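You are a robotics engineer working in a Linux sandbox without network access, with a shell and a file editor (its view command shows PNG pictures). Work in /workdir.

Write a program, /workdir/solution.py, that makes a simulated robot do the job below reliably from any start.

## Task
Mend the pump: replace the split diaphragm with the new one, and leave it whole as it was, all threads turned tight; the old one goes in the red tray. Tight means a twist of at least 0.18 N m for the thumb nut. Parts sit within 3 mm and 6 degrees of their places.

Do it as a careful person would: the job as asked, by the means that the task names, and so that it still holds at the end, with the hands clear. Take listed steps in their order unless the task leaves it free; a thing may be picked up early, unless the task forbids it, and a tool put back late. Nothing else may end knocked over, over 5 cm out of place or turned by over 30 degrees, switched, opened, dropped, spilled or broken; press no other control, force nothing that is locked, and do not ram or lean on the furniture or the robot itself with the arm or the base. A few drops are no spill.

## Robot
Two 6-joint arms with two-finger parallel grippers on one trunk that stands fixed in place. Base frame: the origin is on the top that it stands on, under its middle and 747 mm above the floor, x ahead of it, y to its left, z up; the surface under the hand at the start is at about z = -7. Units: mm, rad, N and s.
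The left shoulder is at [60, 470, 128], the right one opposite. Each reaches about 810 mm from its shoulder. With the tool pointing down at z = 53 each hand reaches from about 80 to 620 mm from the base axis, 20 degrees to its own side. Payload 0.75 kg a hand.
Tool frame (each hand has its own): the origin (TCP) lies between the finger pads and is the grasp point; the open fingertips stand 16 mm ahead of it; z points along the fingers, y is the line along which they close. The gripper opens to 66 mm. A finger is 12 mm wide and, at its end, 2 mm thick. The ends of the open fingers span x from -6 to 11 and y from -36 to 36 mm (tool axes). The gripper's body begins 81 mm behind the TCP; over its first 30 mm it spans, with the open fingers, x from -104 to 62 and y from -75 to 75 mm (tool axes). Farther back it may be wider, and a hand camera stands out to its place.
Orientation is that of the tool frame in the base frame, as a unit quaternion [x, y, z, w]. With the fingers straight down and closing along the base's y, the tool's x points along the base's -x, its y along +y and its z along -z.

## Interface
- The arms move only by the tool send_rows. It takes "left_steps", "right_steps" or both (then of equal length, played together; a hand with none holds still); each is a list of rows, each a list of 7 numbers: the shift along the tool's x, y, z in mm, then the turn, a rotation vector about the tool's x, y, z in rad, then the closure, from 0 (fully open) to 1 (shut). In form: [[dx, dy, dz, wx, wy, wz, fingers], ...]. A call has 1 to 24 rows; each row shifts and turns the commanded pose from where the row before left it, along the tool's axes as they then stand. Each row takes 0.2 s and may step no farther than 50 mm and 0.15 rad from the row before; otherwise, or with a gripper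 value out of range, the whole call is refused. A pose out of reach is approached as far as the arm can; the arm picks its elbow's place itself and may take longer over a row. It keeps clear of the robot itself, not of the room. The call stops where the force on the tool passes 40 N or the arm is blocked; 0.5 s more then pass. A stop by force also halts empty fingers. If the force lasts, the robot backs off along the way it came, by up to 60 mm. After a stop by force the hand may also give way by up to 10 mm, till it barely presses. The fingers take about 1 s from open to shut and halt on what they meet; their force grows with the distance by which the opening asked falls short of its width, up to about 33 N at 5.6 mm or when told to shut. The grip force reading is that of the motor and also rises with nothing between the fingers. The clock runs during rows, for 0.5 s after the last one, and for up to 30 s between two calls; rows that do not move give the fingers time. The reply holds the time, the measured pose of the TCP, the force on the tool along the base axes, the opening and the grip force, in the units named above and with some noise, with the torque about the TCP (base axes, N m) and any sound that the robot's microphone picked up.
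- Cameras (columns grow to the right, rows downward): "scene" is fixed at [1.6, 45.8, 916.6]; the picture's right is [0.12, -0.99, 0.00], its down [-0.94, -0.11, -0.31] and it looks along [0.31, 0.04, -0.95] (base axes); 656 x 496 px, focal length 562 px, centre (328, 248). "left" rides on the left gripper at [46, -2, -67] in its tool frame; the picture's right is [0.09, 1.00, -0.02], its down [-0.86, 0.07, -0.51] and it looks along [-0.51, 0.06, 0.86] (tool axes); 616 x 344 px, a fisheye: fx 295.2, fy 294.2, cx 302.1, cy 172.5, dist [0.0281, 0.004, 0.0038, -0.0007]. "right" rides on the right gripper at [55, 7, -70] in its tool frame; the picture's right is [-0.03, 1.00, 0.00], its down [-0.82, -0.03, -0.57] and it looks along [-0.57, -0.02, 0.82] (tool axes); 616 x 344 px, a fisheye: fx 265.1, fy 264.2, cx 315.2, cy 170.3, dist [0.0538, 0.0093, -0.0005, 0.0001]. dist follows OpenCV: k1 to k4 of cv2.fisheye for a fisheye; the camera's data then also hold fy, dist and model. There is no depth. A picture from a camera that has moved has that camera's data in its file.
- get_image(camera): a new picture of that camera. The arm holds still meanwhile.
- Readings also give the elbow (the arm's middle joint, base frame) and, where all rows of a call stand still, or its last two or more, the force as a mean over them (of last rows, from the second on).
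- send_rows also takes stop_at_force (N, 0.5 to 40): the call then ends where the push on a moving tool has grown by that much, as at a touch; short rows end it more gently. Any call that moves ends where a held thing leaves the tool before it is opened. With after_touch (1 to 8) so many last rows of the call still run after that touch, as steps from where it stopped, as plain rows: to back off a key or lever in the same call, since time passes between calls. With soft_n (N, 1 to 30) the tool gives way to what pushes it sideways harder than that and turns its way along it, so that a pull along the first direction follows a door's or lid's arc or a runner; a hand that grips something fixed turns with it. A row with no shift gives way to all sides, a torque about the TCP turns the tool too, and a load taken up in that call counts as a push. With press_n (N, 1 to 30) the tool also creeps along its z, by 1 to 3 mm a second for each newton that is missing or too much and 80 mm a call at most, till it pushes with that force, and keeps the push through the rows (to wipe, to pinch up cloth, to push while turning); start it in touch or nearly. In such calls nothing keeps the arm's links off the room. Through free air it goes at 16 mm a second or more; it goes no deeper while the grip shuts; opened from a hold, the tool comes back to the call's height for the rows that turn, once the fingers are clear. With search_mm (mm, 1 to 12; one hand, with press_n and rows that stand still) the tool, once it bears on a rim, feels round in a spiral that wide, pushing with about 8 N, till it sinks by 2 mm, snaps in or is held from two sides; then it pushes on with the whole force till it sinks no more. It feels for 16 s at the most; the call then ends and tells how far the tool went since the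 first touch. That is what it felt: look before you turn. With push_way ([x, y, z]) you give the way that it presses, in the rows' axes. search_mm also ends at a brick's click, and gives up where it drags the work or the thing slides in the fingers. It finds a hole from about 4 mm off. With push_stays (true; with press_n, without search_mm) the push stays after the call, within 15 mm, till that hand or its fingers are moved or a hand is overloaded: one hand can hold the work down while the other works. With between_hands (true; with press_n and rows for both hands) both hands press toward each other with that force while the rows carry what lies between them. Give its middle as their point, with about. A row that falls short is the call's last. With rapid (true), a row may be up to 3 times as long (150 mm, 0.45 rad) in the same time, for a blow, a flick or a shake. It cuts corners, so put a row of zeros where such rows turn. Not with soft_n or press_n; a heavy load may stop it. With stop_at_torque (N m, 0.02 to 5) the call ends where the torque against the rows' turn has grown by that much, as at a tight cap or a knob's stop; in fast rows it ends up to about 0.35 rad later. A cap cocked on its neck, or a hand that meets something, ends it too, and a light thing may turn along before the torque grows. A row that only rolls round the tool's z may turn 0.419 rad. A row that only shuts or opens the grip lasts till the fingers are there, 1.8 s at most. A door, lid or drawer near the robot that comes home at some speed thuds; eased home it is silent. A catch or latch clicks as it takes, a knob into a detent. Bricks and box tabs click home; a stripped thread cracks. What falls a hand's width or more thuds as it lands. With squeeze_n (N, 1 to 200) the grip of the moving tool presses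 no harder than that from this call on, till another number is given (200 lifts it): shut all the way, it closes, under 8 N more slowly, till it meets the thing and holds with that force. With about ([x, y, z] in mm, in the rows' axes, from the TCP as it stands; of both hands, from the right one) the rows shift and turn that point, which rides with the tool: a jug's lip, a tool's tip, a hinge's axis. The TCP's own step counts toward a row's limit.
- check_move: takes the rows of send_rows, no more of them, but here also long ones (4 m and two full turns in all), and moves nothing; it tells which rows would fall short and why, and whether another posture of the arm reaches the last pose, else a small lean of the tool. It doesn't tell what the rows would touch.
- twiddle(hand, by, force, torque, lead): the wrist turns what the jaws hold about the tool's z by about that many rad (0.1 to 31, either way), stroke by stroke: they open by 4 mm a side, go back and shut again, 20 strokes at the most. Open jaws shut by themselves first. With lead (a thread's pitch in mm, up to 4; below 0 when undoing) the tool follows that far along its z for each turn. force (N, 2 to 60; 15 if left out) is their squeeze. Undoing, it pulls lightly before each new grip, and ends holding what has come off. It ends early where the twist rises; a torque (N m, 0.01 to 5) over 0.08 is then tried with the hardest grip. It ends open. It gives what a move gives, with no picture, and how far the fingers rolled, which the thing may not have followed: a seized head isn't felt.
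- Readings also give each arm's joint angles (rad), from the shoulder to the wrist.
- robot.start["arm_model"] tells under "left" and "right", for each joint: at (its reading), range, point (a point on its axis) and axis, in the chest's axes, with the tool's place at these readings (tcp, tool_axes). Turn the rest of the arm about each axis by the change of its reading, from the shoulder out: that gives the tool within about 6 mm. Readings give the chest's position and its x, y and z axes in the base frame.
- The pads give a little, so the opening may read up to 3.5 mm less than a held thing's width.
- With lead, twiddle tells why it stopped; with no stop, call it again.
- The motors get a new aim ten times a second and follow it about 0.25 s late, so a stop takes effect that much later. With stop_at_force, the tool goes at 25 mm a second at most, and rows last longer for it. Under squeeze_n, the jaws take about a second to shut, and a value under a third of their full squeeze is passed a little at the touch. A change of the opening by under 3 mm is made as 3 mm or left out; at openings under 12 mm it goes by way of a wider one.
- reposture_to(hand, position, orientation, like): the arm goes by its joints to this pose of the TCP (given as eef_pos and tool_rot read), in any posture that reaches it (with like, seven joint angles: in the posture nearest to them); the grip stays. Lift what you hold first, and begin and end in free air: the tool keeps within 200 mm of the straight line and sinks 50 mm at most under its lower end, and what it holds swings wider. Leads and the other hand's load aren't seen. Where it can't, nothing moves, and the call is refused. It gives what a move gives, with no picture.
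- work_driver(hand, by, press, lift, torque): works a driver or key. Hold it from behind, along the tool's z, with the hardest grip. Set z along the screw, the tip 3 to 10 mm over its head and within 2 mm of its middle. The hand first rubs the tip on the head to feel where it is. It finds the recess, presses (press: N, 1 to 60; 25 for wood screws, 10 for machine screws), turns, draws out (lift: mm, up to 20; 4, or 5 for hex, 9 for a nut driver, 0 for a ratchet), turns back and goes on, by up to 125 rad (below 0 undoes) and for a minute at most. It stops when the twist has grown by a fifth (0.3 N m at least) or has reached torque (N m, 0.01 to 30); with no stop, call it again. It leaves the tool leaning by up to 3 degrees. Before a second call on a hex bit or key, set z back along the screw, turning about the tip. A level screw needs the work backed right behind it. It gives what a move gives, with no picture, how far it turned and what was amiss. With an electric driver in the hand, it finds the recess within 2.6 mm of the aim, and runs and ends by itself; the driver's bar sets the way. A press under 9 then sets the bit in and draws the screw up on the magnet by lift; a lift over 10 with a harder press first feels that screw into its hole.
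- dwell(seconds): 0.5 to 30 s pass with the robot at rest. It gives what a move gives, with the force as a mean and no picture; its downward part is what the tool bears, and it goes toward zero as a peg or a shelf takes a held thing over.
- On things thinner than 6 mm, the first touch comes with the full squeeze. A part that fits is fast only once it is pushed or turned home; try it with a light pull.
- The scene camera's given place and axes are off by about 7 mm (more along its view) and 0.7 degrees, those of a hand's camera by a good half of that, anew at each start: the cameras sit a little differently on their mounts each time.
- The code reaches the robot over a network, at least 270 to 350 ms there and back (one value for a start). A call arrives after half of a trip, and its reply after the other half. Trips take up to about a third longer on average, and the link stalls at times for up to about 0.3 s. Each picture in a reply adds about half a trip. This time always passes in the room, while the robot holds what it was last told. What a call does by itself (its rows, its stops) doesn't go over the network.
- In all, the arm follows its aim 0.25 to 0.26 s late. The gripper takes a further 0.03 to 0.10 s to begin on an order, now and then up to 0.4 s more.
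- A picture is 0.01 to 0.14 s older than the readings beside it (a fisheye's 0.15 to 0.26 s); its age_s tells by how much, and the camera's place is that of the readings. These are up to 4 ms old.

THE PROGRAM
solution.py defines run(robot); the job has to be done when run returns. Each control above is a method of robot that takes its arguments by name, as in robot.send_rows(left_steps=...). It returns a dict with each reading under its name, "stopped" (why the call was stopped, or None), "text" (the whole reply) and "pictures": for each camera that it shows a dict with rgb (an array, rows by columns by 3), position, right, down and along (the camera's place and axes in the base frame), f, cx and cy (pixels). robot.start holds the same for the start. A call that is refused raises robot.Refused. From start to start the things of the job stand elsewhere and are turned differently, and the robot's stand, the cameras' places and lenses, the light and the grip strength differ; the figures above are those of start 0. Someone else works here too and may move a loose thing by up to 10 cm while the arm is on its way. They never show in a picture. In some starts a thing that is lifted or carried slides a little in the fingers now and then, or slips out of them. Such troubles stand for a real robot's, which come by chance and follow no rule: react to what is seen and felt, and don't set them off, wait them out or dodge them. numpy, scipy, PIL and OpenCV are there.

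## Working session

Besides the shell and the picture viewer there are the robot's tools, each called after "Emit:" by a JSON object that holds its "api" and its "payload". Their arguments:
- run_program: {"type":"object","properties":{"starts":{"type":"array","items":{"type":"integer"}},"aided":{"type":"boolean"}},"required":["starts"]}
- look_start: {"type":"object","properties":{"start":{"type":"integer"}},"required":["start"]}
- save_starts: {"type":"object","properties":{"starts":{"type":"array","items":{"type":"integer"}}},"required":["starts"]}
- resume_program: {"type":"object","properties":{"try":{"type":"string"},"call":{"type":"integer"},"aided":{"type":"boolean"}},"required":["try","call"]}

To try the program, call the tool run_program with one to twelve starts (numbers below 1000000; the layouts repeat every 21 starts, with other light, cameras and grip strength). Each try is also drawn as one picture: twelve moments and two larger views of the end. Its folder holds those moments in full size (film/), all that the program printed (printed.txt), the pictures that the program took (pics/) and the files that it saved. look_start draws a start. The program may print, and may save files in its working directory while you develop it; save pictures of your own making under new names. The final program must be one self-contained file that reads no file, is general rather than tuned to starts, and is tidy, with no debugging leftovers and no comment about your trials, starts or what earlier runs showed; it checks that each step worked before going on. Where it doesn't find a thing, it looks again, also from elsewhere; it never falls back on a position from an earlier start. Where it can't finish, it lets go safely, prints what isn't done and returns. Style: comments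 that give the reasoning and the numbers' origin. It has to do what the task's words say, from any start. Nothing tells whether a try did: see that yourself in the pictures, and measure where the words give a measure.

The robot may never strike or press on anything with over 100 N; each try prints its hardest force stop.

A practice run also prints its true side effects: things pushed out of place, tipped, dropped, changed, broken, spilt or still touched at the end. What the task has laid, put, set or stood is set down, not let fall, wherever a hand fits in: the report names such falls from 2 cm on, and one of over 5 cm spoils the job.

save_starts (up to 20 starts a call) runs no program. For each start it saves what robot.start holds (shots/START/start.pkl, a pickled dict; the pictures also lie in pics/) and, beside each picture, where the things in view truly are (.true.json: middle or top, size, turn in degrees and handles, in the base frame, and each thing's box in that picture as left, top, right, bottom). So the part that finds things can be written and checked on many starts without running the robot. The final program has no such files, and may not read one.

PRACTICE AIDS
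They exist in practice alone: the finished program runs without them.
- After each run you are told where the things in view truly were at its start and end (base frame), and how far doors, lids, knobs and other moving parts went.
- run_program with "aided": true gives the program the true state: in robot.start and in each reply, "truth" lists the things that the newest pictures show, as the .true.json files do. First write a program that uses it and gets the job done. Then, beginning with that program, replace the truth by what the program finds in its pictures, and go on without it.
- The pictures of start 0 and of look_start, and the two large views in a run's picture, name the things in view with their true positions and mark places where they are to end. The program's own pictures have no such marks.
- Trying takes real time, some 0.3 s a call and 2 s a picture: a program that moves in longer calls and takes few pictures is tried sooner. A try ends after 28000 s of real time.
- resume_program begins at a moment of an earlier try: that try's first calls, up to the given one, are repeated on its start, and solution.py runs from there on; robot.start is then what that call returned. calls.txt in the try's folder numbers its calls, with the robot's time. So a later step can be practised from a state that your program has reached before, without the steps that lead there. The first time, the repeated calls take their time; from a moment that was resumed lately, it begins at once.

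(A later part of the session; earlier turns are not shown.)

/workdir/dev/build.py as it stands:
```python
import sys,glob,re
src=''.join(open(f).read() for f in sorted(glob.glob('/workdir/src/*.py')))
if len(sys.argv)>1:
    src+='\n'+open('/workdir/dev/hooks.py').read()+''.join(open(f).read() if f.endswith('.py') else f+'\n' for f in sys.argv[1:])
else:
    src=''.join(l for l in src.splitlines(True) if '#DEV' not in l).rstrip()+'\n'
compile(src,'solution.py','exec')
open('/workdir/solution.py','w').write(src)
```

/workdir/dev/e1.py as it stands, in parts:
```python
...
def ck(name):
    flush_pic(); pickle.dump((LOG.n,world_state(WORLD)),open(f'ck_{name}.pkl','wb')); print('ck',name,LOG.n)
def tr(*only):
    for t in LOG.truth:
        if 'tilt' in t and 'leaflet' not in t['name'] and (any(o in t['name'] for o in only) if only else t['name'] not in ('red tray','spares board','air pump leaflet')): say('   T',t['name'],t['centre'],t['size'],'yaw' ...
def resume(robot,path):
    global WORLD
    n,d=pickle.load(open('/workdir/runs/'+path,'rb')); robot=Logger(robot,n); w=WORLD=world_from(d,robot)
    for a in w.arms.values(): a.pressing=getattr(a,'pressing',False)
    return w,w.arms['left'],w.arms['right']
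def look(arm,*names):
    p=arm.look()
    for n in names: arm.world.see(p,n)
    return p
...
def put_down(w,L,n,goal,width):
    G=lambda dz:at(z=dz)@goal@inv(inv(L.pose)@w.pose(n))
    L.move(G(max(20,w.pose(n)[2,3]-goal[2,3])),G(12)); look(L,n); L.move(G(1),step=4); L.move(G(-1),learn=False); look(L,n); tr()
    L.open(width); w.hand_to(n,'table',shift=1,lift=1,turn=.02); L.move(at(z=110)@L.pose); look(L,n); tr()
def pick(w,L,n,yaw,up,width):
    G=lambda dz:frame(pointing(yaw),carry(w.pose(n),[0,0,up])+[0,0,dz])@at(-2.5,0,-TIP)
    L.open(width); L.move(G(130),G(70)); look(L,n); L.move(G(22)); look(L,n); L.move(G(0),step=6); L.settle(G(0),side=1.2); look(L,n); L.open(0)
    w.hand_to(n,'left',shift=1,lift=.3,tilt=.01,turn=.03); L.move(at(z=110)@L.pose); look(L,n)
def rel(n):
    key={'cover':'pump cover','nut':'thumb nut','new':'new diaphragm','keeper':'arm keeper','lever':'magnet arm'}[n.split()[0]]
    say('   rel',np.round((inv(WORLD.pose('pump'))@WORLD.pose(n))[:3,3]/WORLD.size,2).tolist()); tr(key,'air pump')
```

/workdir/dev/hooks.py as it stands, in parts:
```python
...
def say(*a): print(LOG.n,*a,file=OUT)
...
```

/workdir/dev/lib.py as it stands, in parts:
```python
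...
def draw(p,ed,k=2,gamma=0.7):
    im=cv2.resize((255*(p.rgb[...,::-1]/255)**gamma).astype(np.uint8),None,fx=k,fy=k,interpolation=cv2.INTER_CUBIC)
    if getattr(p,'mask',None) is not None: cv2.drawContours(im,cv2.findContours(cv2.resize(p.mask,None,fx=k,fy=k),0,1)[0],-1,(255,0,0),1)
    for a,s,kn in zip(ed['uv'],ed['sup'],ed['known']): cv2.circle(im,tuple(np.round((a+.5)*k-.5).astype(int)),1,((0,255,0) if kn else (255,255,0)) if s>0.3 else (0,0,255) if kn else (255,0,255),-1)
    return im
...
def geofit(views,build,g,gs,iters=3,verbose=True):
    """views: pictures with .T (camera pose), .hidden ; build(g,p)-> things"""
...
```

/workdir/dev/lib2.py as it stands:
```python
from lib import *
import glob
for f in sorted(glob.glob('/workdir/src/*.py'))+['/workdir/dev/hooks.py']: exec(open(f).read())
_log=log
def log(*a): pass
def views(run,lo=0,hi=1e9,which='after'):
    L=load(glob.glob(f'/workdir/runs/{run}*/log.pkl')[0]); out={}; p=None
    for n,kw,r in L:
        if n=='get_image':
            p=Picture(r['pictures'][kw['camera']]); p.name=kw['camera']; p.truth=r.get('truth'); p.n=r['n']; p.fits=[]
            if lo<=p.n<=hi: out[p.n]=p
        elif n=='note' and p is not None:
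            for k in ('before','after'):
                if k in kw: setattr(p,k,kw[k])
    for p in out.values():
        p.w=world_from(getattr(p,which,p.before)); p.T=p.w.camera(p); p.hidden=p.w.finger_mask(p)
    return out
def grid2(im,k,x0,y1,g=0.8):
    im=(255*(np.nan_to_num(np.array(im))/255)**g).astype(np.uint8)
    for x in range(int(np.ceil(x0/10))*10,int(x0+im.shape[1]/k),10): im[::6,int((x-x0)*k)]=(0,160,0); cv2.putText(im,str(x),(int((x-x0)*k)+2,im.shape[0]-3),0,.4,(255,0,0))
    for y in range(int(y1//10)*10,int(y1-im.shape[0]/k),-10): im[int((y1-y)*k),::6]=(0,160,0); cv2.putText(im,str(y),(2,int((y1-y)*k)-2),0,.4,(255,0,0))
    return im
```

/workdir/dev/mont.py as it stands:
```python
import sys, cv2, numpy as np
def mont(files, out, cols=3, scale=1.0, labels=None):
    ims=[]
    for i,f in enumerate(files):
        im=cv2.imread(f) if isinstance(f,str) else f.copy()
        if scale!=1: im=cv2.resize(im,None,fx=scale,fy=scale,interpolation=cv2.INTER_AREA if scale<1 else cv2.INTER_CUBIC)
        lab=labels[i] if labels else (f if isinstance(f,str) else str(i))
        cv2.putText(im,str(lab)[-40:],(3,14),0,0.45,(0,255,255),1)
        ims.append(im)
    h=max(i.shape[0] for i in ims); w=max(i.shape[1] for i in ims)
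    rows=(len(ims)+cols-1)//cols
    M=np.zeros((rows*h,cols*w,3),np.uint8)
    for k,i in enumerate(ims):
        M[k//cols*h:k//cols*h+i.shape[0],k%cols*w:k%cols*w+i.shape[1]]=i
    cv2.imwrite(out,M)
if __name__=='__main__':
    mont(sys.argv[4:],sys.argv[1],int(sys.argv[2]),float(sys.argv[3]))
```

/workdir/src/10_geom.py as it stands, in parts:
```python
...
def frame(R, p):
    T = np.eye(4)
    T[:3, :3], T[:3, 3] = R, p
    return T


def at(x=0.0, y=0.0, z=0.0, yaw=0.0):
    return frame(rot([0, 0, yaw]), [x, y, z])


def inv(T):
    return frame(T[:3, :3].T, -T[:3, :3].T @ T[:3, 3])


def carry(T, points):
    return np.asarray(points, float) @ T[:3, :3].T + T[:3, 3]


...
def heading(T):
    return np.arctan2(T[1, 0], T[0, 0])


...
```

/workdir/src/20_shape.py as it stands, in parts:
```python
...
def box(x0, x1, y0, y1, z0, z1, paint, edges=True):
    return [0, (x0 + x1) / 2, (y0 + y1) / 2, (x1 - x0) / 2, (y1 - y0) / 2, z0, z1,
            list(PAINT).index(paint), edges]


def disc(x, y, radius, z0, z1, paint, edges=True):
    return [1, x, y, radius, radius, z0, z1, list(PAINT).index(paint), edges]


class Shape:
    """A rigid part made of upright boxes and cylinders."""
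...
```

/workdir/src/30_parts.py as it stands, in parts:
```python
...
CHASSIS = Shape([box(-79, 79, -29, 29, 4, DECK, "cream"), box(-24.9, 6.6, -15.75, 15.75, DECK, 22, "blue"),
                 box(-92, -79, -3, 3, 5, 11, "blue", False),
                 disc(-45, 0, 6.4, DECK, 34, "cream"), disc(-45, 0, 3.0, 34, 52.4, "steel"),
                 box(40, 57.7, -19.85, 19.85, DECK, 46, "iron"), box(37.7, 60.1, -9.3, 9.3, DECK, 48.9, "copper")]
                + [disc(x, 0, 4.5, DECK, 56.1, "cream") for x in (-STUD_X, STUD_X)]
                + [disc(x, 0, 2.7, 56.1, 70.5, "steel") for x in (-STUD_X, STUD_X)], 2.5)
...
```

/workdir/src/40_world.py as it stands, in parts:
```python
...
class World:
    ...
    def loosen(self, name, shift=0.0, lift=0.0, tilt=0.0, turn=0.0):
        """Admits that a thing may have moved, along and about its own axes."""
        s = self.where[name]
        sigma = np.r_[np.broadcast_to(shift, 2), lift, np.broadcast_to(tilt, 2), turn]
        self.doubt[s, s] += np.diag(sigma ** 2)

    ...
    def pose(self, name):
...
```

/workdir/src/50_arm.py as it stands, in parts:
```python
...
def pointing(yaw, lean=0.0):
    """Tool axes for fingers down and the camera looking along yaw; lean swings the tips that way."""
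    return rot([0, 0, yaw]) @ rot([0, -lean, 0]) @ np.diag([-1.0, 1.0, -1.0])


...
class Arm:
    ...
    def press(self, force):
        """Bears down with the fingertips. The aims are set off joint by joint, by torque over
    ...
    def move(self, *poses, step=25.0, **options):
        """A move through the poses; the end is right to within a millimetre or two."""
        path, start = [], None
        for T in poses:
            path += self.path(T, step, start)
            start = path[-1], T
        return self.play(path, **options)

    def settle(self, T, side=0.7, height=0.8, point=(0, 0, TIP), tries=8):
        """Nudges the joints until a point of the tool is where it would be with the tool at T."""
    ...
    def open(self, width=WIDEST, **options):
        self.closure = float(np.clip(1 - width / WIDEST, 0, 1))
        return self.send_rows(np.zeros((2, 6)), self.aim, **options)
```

```bash
cd /workdir && grep -v "miss\|# gap\|thumb nut\|pump cover\|T arm k\|T magn" runs/023*/out.txt | cut -c1-200; python3 dev/mont.py view/a.png 3 0.5 runs/023*/ov/*.jpg
```

```text
414    see old 0.96 |u| 0.8 at [215.3  72.1  36.8] yaw -0.0 tilt 0.7 in left [ 0.6  0.1 18. ] s 1.040 | err [ 0.2  0.  -1.8] tilt 0 yaw -74.0
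415 727.0s r send_rows {'right_steps': 2} [232.    6.5  29. ] F [2.4 4.4 0.2] M [-0.15, 0.1, 0.14] w 60.1 0.1  
416 731.7s r send_rows {'right_steps': 19} [ 232.7 -321.9  152.2] F [ 3.6  3.6 -1.1] M [0.03, -0.16, -0.16] w 60.1 0.1  
417 733.8s l send_rows {'left_steps': 6} [217.   79.  141.3] F [-1.8  2.3 -5.8] M [-0.19, -0.07, 0.05] w 29.2 33.3  
417 turn 0
418 737.0s l send_rows {'left_steps': 12} [139.1  -5.1  27.6] F [-0.2 -1.   1. ] M [0.01, 0.08, 0.06] w 29.2 33.3  
419    see old 0.76 |u| 0.3 at [137.8 -12.7  11.5] yaw 0.1 tilt 0.7 in left [ 0.6  0.1 18. ] s 1.040 | err [-0.3  0.5 -3.1] tilt 1 yaw -74.0
420 739.6s l send_rows {'left_steps': 6} [136.7  -2.8  13.6] F [ 0.5 -0.1  1. ] M [0.03, 0.01, -0.05] w 29.2 32.6  
421 741.1s l send_rows {'left_steps': 3} [136.4  -2.6  11.9] F [-2.   0.8  0.2] M [-0.19, -0.09, -0.02] w 29.2 33.2  
422    see old 0.29 |u| 0.3 at [135.1 -10.1  -4.3] yaw -0.0 tilt 0.1 in left [ 0.6  0.1 18. ] s 1.040 | err [ 0.1 -0.1 -1.9] tilt 0 yaw -74.0
422    T air pump [215.0, 65.0, 35.0] [179.0, 60.0, 74.0] yaw -73.0 tilt 0 [-2.0, 72.0]
422    T new diaphragm [313.0, 370.0, 9.0] [30.0, 30.0, 23.0] yaw -102.0 tilt 0 [-2.0, 21.0]
422    T split diaphragm [135.0, -10.0, 9.0] [30.0, 30.0, 23.0] yaw -74.0 tilt 0 [-2.0, 21.0]
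423 743.1s l send_rows {'left_steps': 2} [136.9  -2.3  11.8] F [-0.6  3.3  1.5] M [-0.04, 0.03, 0.04] w 44.1 0.0  
424 745.4s l send_rows {'left_steps': 7} [136.1  -0.6 121.6] F [-0.2  4.1 -4.9] M [-0.15, 0.01, 0.02] w 44.1 0.0  
425    see old 0.45 |u| 0.3 at [135.3  -9.8  -4.4] yaw -0.2 tilt 0.3 in table [135.3  -9.8   0.1] s 1.040 | err [ 0.3  0.2 -2. ] tilt 0 yaw -74.0
425    T air pump [215.0, 65.0, 35.0] [179.0, 60.0, 74.0] yaw -73.0 tilt 0 [-2.0, 72.0]
425    T new diaphragm [313.0, 370.0, 9.0] [30.0, 30.0, 23.0] yaw -102.0 tilt 0 [-2.0, 21.0]
425    T split diaphragm [135.0, -10.0, 9.0] [30.0, 30.0, 23.0] yaw -74.0 tilt 0 [-2.0, 21.0]
426 748.6s l send_rows {'left_steps': 2} [135.4   0.1 122.5] F [-1.   2.7 -1.9] M [-0.18, -0.11, -0.03] w 65.9 0.0  
427 754.3s l send_rows {'left_steps': 24} [182.1  50.4 119.8] F [-4.5  9.3 -0.7] M [-0.11, 0.03, 0.01] w 65.9 0.1  
428 758.1s l send_rows {'left_steps': 14} [242.2  83.8  74.2] F [-3.   2.7  0.2] M [0.0, -0.09, -0.01] w 65.9 0.1  
429    see pump 0.68 |u| 0.8 at [217.4  59.3  -4.4] yaw -73.9 tilt 0.0 in table [217.4  59.3   0. ] s 1.040 | err [ 0.6  0.3 -2.8] tilt 0 yaw -73.0
430 763.5s l send_rows {'left_steps': 19} [208.6  75.2  68.7] F [ 3.7 -5.9 -0.6] M [-0.03, 0.09, -0.01] w 65.9 0.0  
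431    see pump 0.74 |u| 1.7 at [217.   59.3  -4.5] yaw -73.8 tilt 0.0 in table [217.   59.3   0. ] s 1.040 | err [ 0.3  0.3 -2.8] tilt 0 yaw -73.0
432 768.4s l send_rows {'left_steps': 17} [187.1  56.5  73.8] F [ 0.6 -0.2  1.7] M [-0.19, 0.05, -0.05] w 65.9 0.1  
433    see pump 0.49 |u| 0.6 at [217.   59.3  -4.5] yaw -73.8 tilt 0.0 in table [217.   59.3   0. ] s 1.040 | err [ 0.3  0.3 -2.8] tilt 0 yaw -73.0
434 771.1s l send_rows {'left_steps': 5} [185.9  56.7 131.6] F [ 0.5 -1.8 -3.5] M [-0.06, -0.05, -0.05] w 65.9 0.1  
435 772.6s l send_rows {'left_steps': 2} [185.7  57.6 131.5] F [ 0.2 -0.9 -3.1] M [0.05, 0.03, -0.03] w 46.0 0.0  
436 777.5s l send_rows {'left_steps': 19} [314.7 366.1  81.2] F [0.5 0.8 2.7] M [0.05, 0.06, -0.03] w 46.0 0.1  
437    see new 0.95 |u| 1.0 at [315.9 370.1  -4.5] yaw 0.0 tilt 0.0 in table [315.9 370.1   0. ] s 1.040 | err [ 2.9  0.1 -2.1] tilt 0 yaw -102.0
438 779.8s l send_rows {'left_steps': 4} [318.5 364.5  35.6] F [2.6 0.3 3.3] M [0.03, 0.21, 0.02] w 46.0 0.0  
439    see new 0.82 |u| 0.5 at [315.9 370.2  -4.5] yaw 0.0 tilt 0.0 in table [315.9 370.2   0. ] s 1.040 | err [ 2.9  0.2 -2. ] tilt 0 yaw -102.0
440 782.4s l send_rows {'left_steps': 6} [317.7 366.3  13.1] F [1.3 0.  4.1] M [0.05, 0.05, 0.08] w 46.0 0.0  
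441 783.9s l send_rows {'left_steps': 3} [317.6 366.5  13.1] F [ 0.6 -3.4  4.4] M [0.02, -0.23, 0.0] w 45.6 0.0  
442 785.4s l send_rows {'left_steps': 3} [318.3 369.2  12.8] F [ 1.5 -0.8  2. ] M [-0.15, -0.17, 0.03] w 46.0 0.0  
443    see new 0.74 |u| 0.3 at [315.8 370.2  -4.5] yaw 0.0 tilt 0.0 in table [315.8 370.2   0. ] s 1.040 | err [ 2.8  0.2 -2. ] tilt 0 yaw -102.0
444 787.7s l send_rows {'left_steps': 2} [318.3 369.3  12.8] F [ 1.5 -1.9  2.6] M [-0.1, -0.16, 0.01] w 14.4 33.2  
445 790.0s l send_rows {'left_steps': 7} [317.2 375.8 119.1] F [-3.1  0.6 -5.5] M [-0.11, -0.18, -0.01] w 14.4 32.8  
446    see new 0.17 |u| 1.2 at [314.6 376.8 101.9] yaw 0.4 tilt 0.6 in left [ 2.6 -0.2 17.3] s 1.040 | err [ 1.7 -0.3 -2.6] tilt 1 yaw -101.0
```

View /workdir/view/a.png

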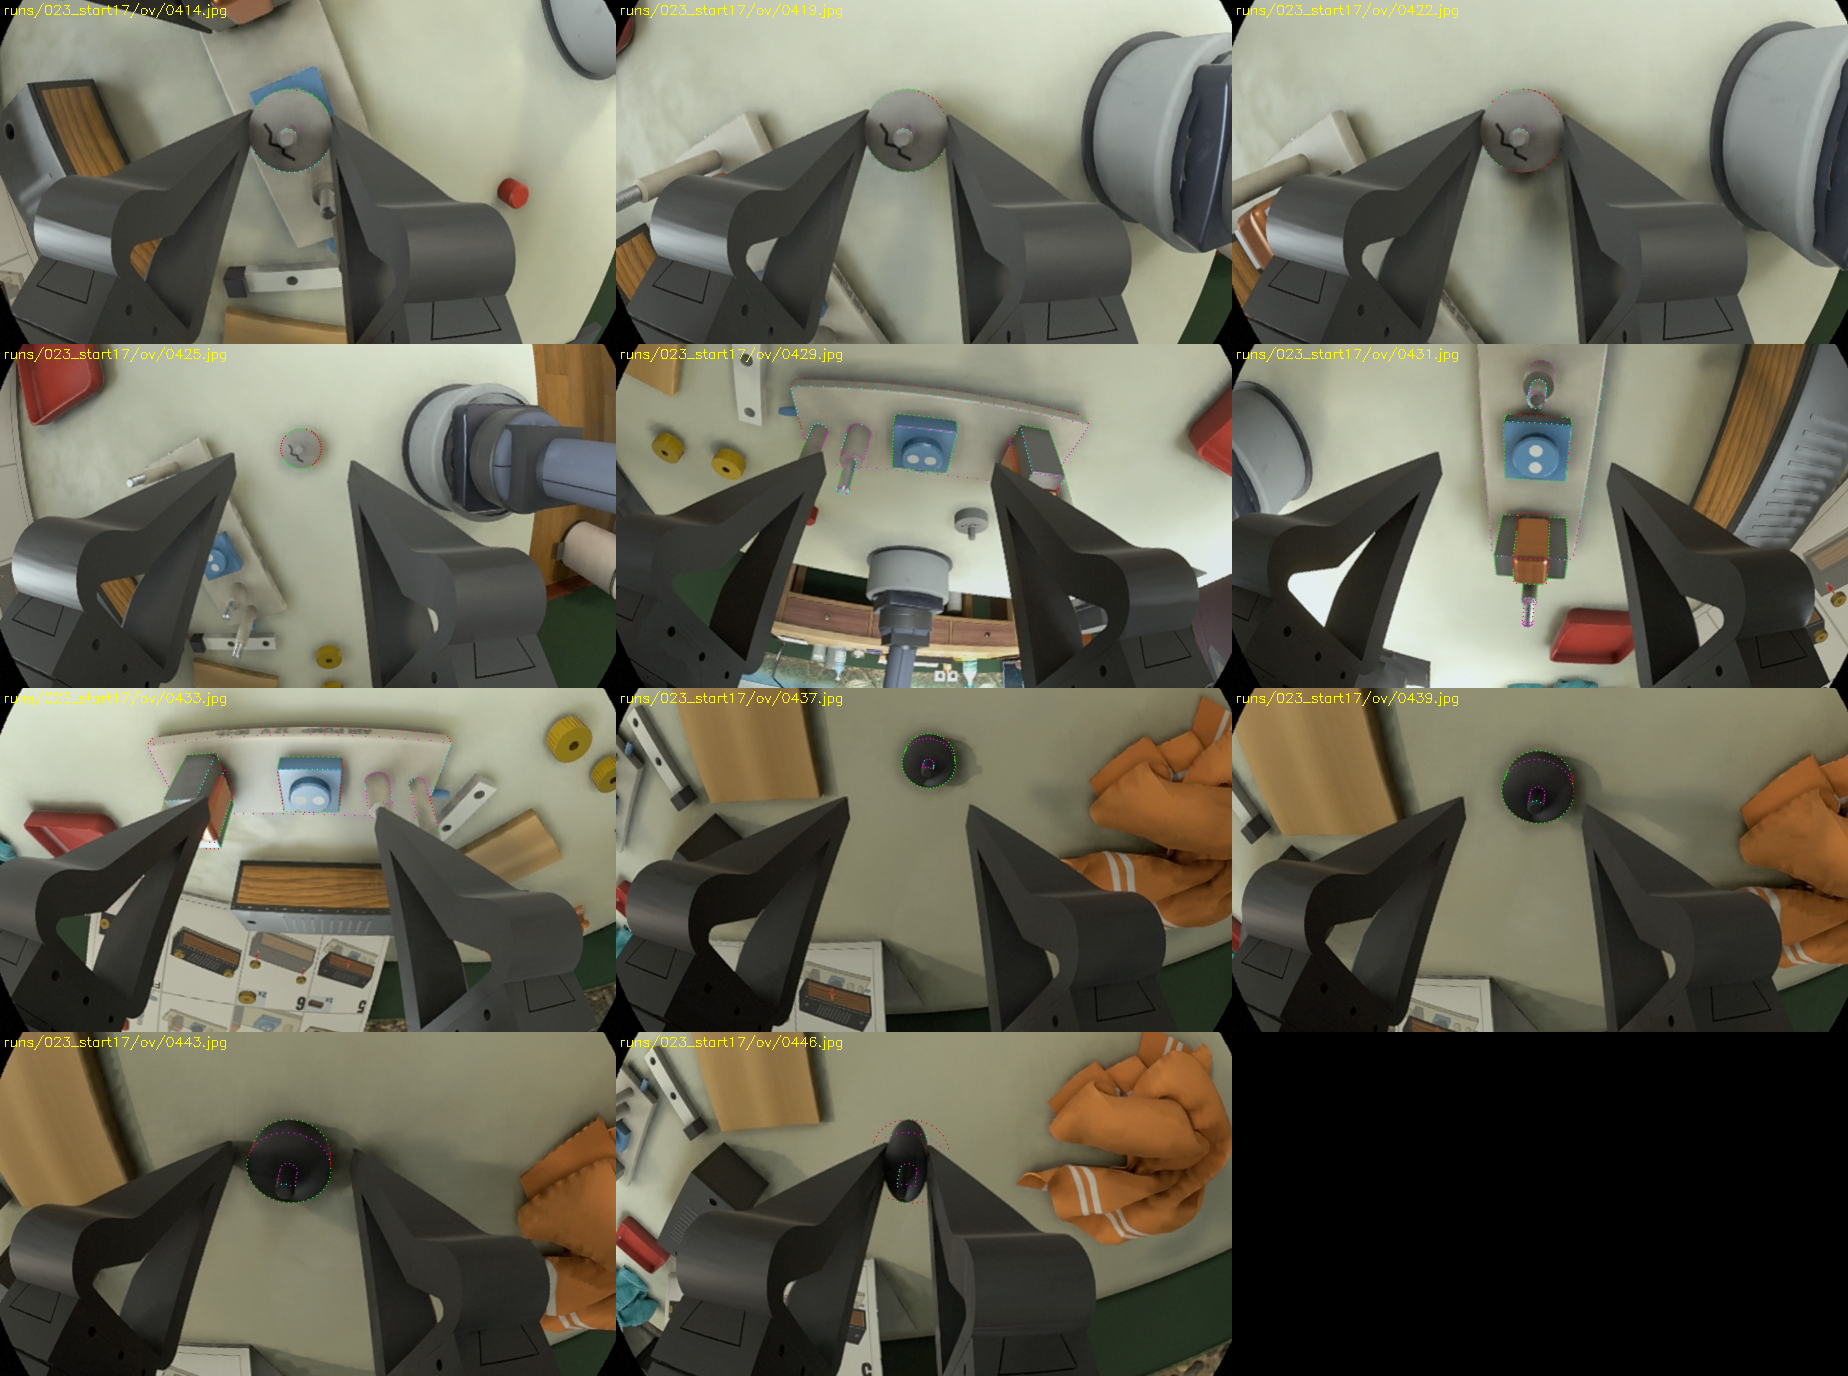

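```bash
cd /workdir/dev && cat > an11.py <<'E'
from lib2 import *
V=views('023')
vs=[V[k] for k in (429,431,433)]
def build(g,p):
    G=type('G',(),g)
    ch=Shape(list(CHASSIS.solids)+[disc(G.bx,0,G.r,22,G.z,'blue'),disc(G.bx-G.vx,0,G.vr,G.z-.1,G.z+.3,'white'),disc(G.bx+G.vx,0,G.vr,G.z-.1,G.z+.3,'white')], 2.)
    return [(ch,p.w.pose('pump'),p.w.size)]
g=dict(bx=-9,r=11,z=27,vx=4,vr=3.1)
g=geofit(vs,build,g,{k:1. for k in g},5)
mont([draw(p,p.ed,4)[100:750,800:1600] for p in vs[:4]],'/workdir/view/a.png',3,.7)
E
python3 an11.py
```

```text
0.382 
0.394 
0.397 
0.397 
0.397 {'bx': -9.03, 'r': 10.99, 'z': 27.76, 'vx': 4.48, 'vr': 2.95}
```

View /workdir/view/a.png

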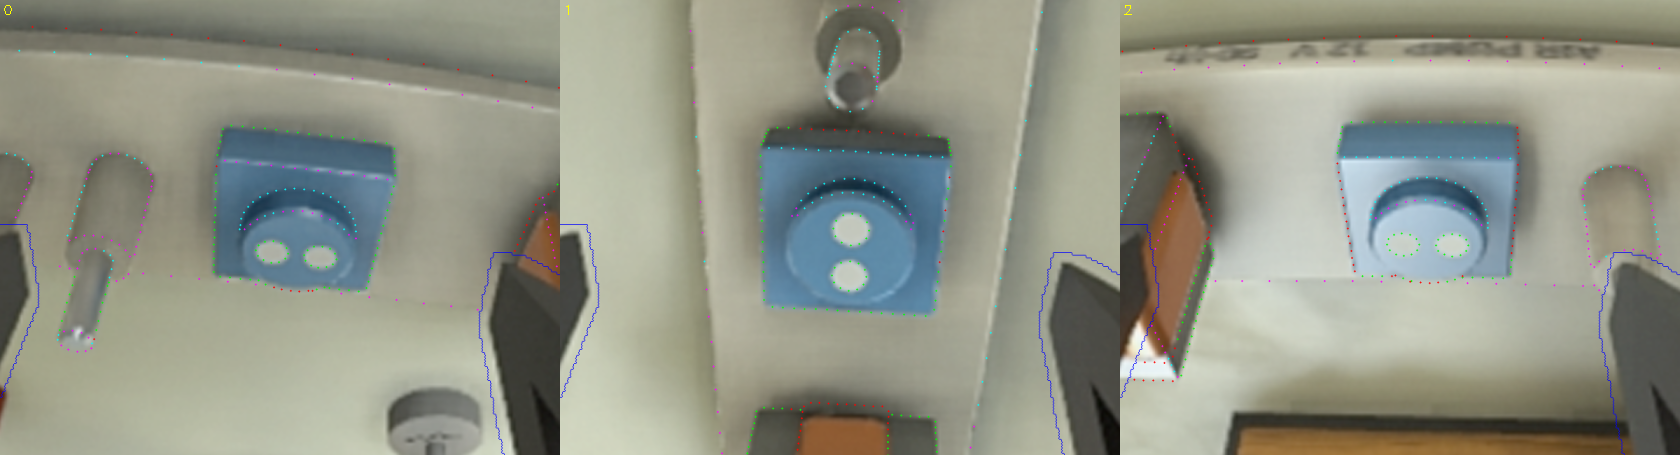

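```bash
cd /workdir && python3 - <<'E'
s=open('src/30_parts.py').read()
s=s.replace('''                 box(-92, -79, -3, 3, 5, 11, "blue", False),
''','''                 disc(-9, 0, 11, 22, 27.8, "blue"), box(-92, -79, -3, 3, 5, 11, "blue", False),
                 disc(-13.5, 0, 3, 27.7, 28, "white"), disc(-4.5, 0, 3, 27.7, 28, "white"),
''')
open('src/30_parts.py','w').write(s)
E
cat >> dev/e1.py <<'E'
def peck(w,L,n,seat,engage,off,others=('pump',),yaw=None,depth=3.5):
    s=w.size
    if yaw is None: yaw=heading(w.pose(n))-heading(w.pose('pump'))
    grip=lambda:inv(L.pose)@w.pose(n)
    G=lambda dz:w.pose('pump')@at(*(np.array(seat)*s+[*off,dz]),yaw)@inv(grip())
    L.move(G(engage*s+2.5),step=6); look(L,n,*others); L.settle(G(engage*s+2.5),side=.45,point=grip()[:3,3]); look(L,n,*others); say('PECK',off); rel(n)
    L.move(G(engage*s-depth),step=2,learn=False); w.loosen(n,shift=(.5,.05),lift=.3,tilt=(.005,.03)); w.loosen('pump',shift=.4,turn=.003); look(L,*others,n); rel(n)
    return (inv(w.pose('pump'))@w.pose(n))[2,3]-s*(seat[2]+engage),G
E
cat > dev/e2.py <<'E'
def run(robot):
    w,L,R=resume(robot,'023_start17/ck_new.pkl'); s=w.size
    put_down(w,L,'new',at(300,370,w.table),46)
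    pick(w,L,'new',-.4,13.5,24); ck('new'); tr('new')
    yaw=heading(w.pose('pump'))
    L.move(frame(pointing(yaw),carry(w.pose('pump'),[-9,0,130]))); look(L,'new','pump')
    L.move(frame(pointing(yaw),carry(w.pose('pump'),[-9,0,85]))); look(L,'new','pump')
    for off in ((0,3),(0,2),(0,1.2),(2,0),(0,0)):
        d,G=peck(w,L,'new',(-9,0,22),6,off); say('sunk',d)
    ck('in')
    L.move(G(0),step=2,learn=False); look(L,'pump','new'); rel('new')
    for f in (5,10,15,20,25):
        r=L.press(f); look(L,'pump','new'); rel('new')
        if 'heard' in r['text']: break
    L.press(0); L.move(G(5),step=2); look(L,'pump','new'); rel('new'); L.move(G(0),step=2); L.open(24); L.move(at(z=70)@L.pose); look(L); rel('new'); ck('done')
E
python3 dev/build.py dev/e1.py dev/e2.py
```

```text
(no output)
```

Emit:
{"api": "resume_program", "payload": {"try": "023_start17", "call": 446, "aided": true}}

```text
start 17: the program ran to its end; ended at 918 s after 93 calls; force stops 0; side effects: none; picture: runs/024_start17/film.png
truly, at the start (base frame, mm): air pump middle [215.0, 65.0, 35.0], turned -72.0 degrees; pump cover middle [217.0, 59.0, 36.0], turned -72.0 degrees; new diaphragm middle [313.0, 370.0, 9.0], turned -102.0 degrees; thumb nut middle [195.0, 127.0, 68.0], turned -72.0 degrees; thumb nut middle [239.0, -8.0, 69.0], turned -131.0 degrees; scrap top [356.0, -136.0, 1.0], turned -80.0 degrees; red tray middle [356.0, -136.0, 8.0], turned -80.0 degrees; spares board middle [251.0, 265.0, 2.0], turned -19.0 degrees; air pump leaflet middle [548.0, 44.0, 130.0], turned -96.0 degrees; teal t-shirt middle [432.0, -432.0, 33.0], its own corners (two of the hem, then the upper outer ends) [[459.0, -491.0, -1.0], [410.0, -443.0, -1.0], [439.0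, -326.0, -1.0], [470.0, -407.0, -1.0]], the middle of its top edge [453.0, -416.0, 74.0], 17% lying open
truly, at the end (base frame, mm): air pump middle [214.0, 65.0, 35.0], turned -73.0 degrees; magnet arm middle [227.0, 175.0, 5.0], turned 0.0 degrees; pump cover middle [344.0, 120.0, 23.0], turned -73.0 degrees; new diaphragm middle [213.0, 68.0, 32.0], turned -152.0 degrees; arm keeper middle [80.0, 130.0, 5.0], turned -112.0 degrees; thumb nut middle [130.0, 199.0, 4.0], turned -178.0 degrees; thumb nut middle [130.0, 259.0, 4.0], turned -66.0 degrees; split diaphragm middle [135.0, -10.0, 9.0], turned -74.0 degrees; scrap top [356.0, -136.0, 1.0], turned -80.0 degrees; spares board middle [251.0, 265.0, 2.0], turned -19.0 degrees; teal t-shirt middle [432.0, -432.0, 33.0], its own corners (two of the hem, then the upper outer ends) [[459.0, -491.0, -1.0], [410.0, -443.0, -1.0], [439.0, -326.0, -1.0], [470.0, -407.0, -1.0]], the middle of its top edge [453.0, -416.0, 74.0], 17% lying open; red tray middle [356.0, -136.0, 8.0], turned -80.0 degrees; air pump leaflet middle [548.0, 44.0, 130.0], turned -96.0 degrees
ck new 464
ck in 524
ck done 539
```

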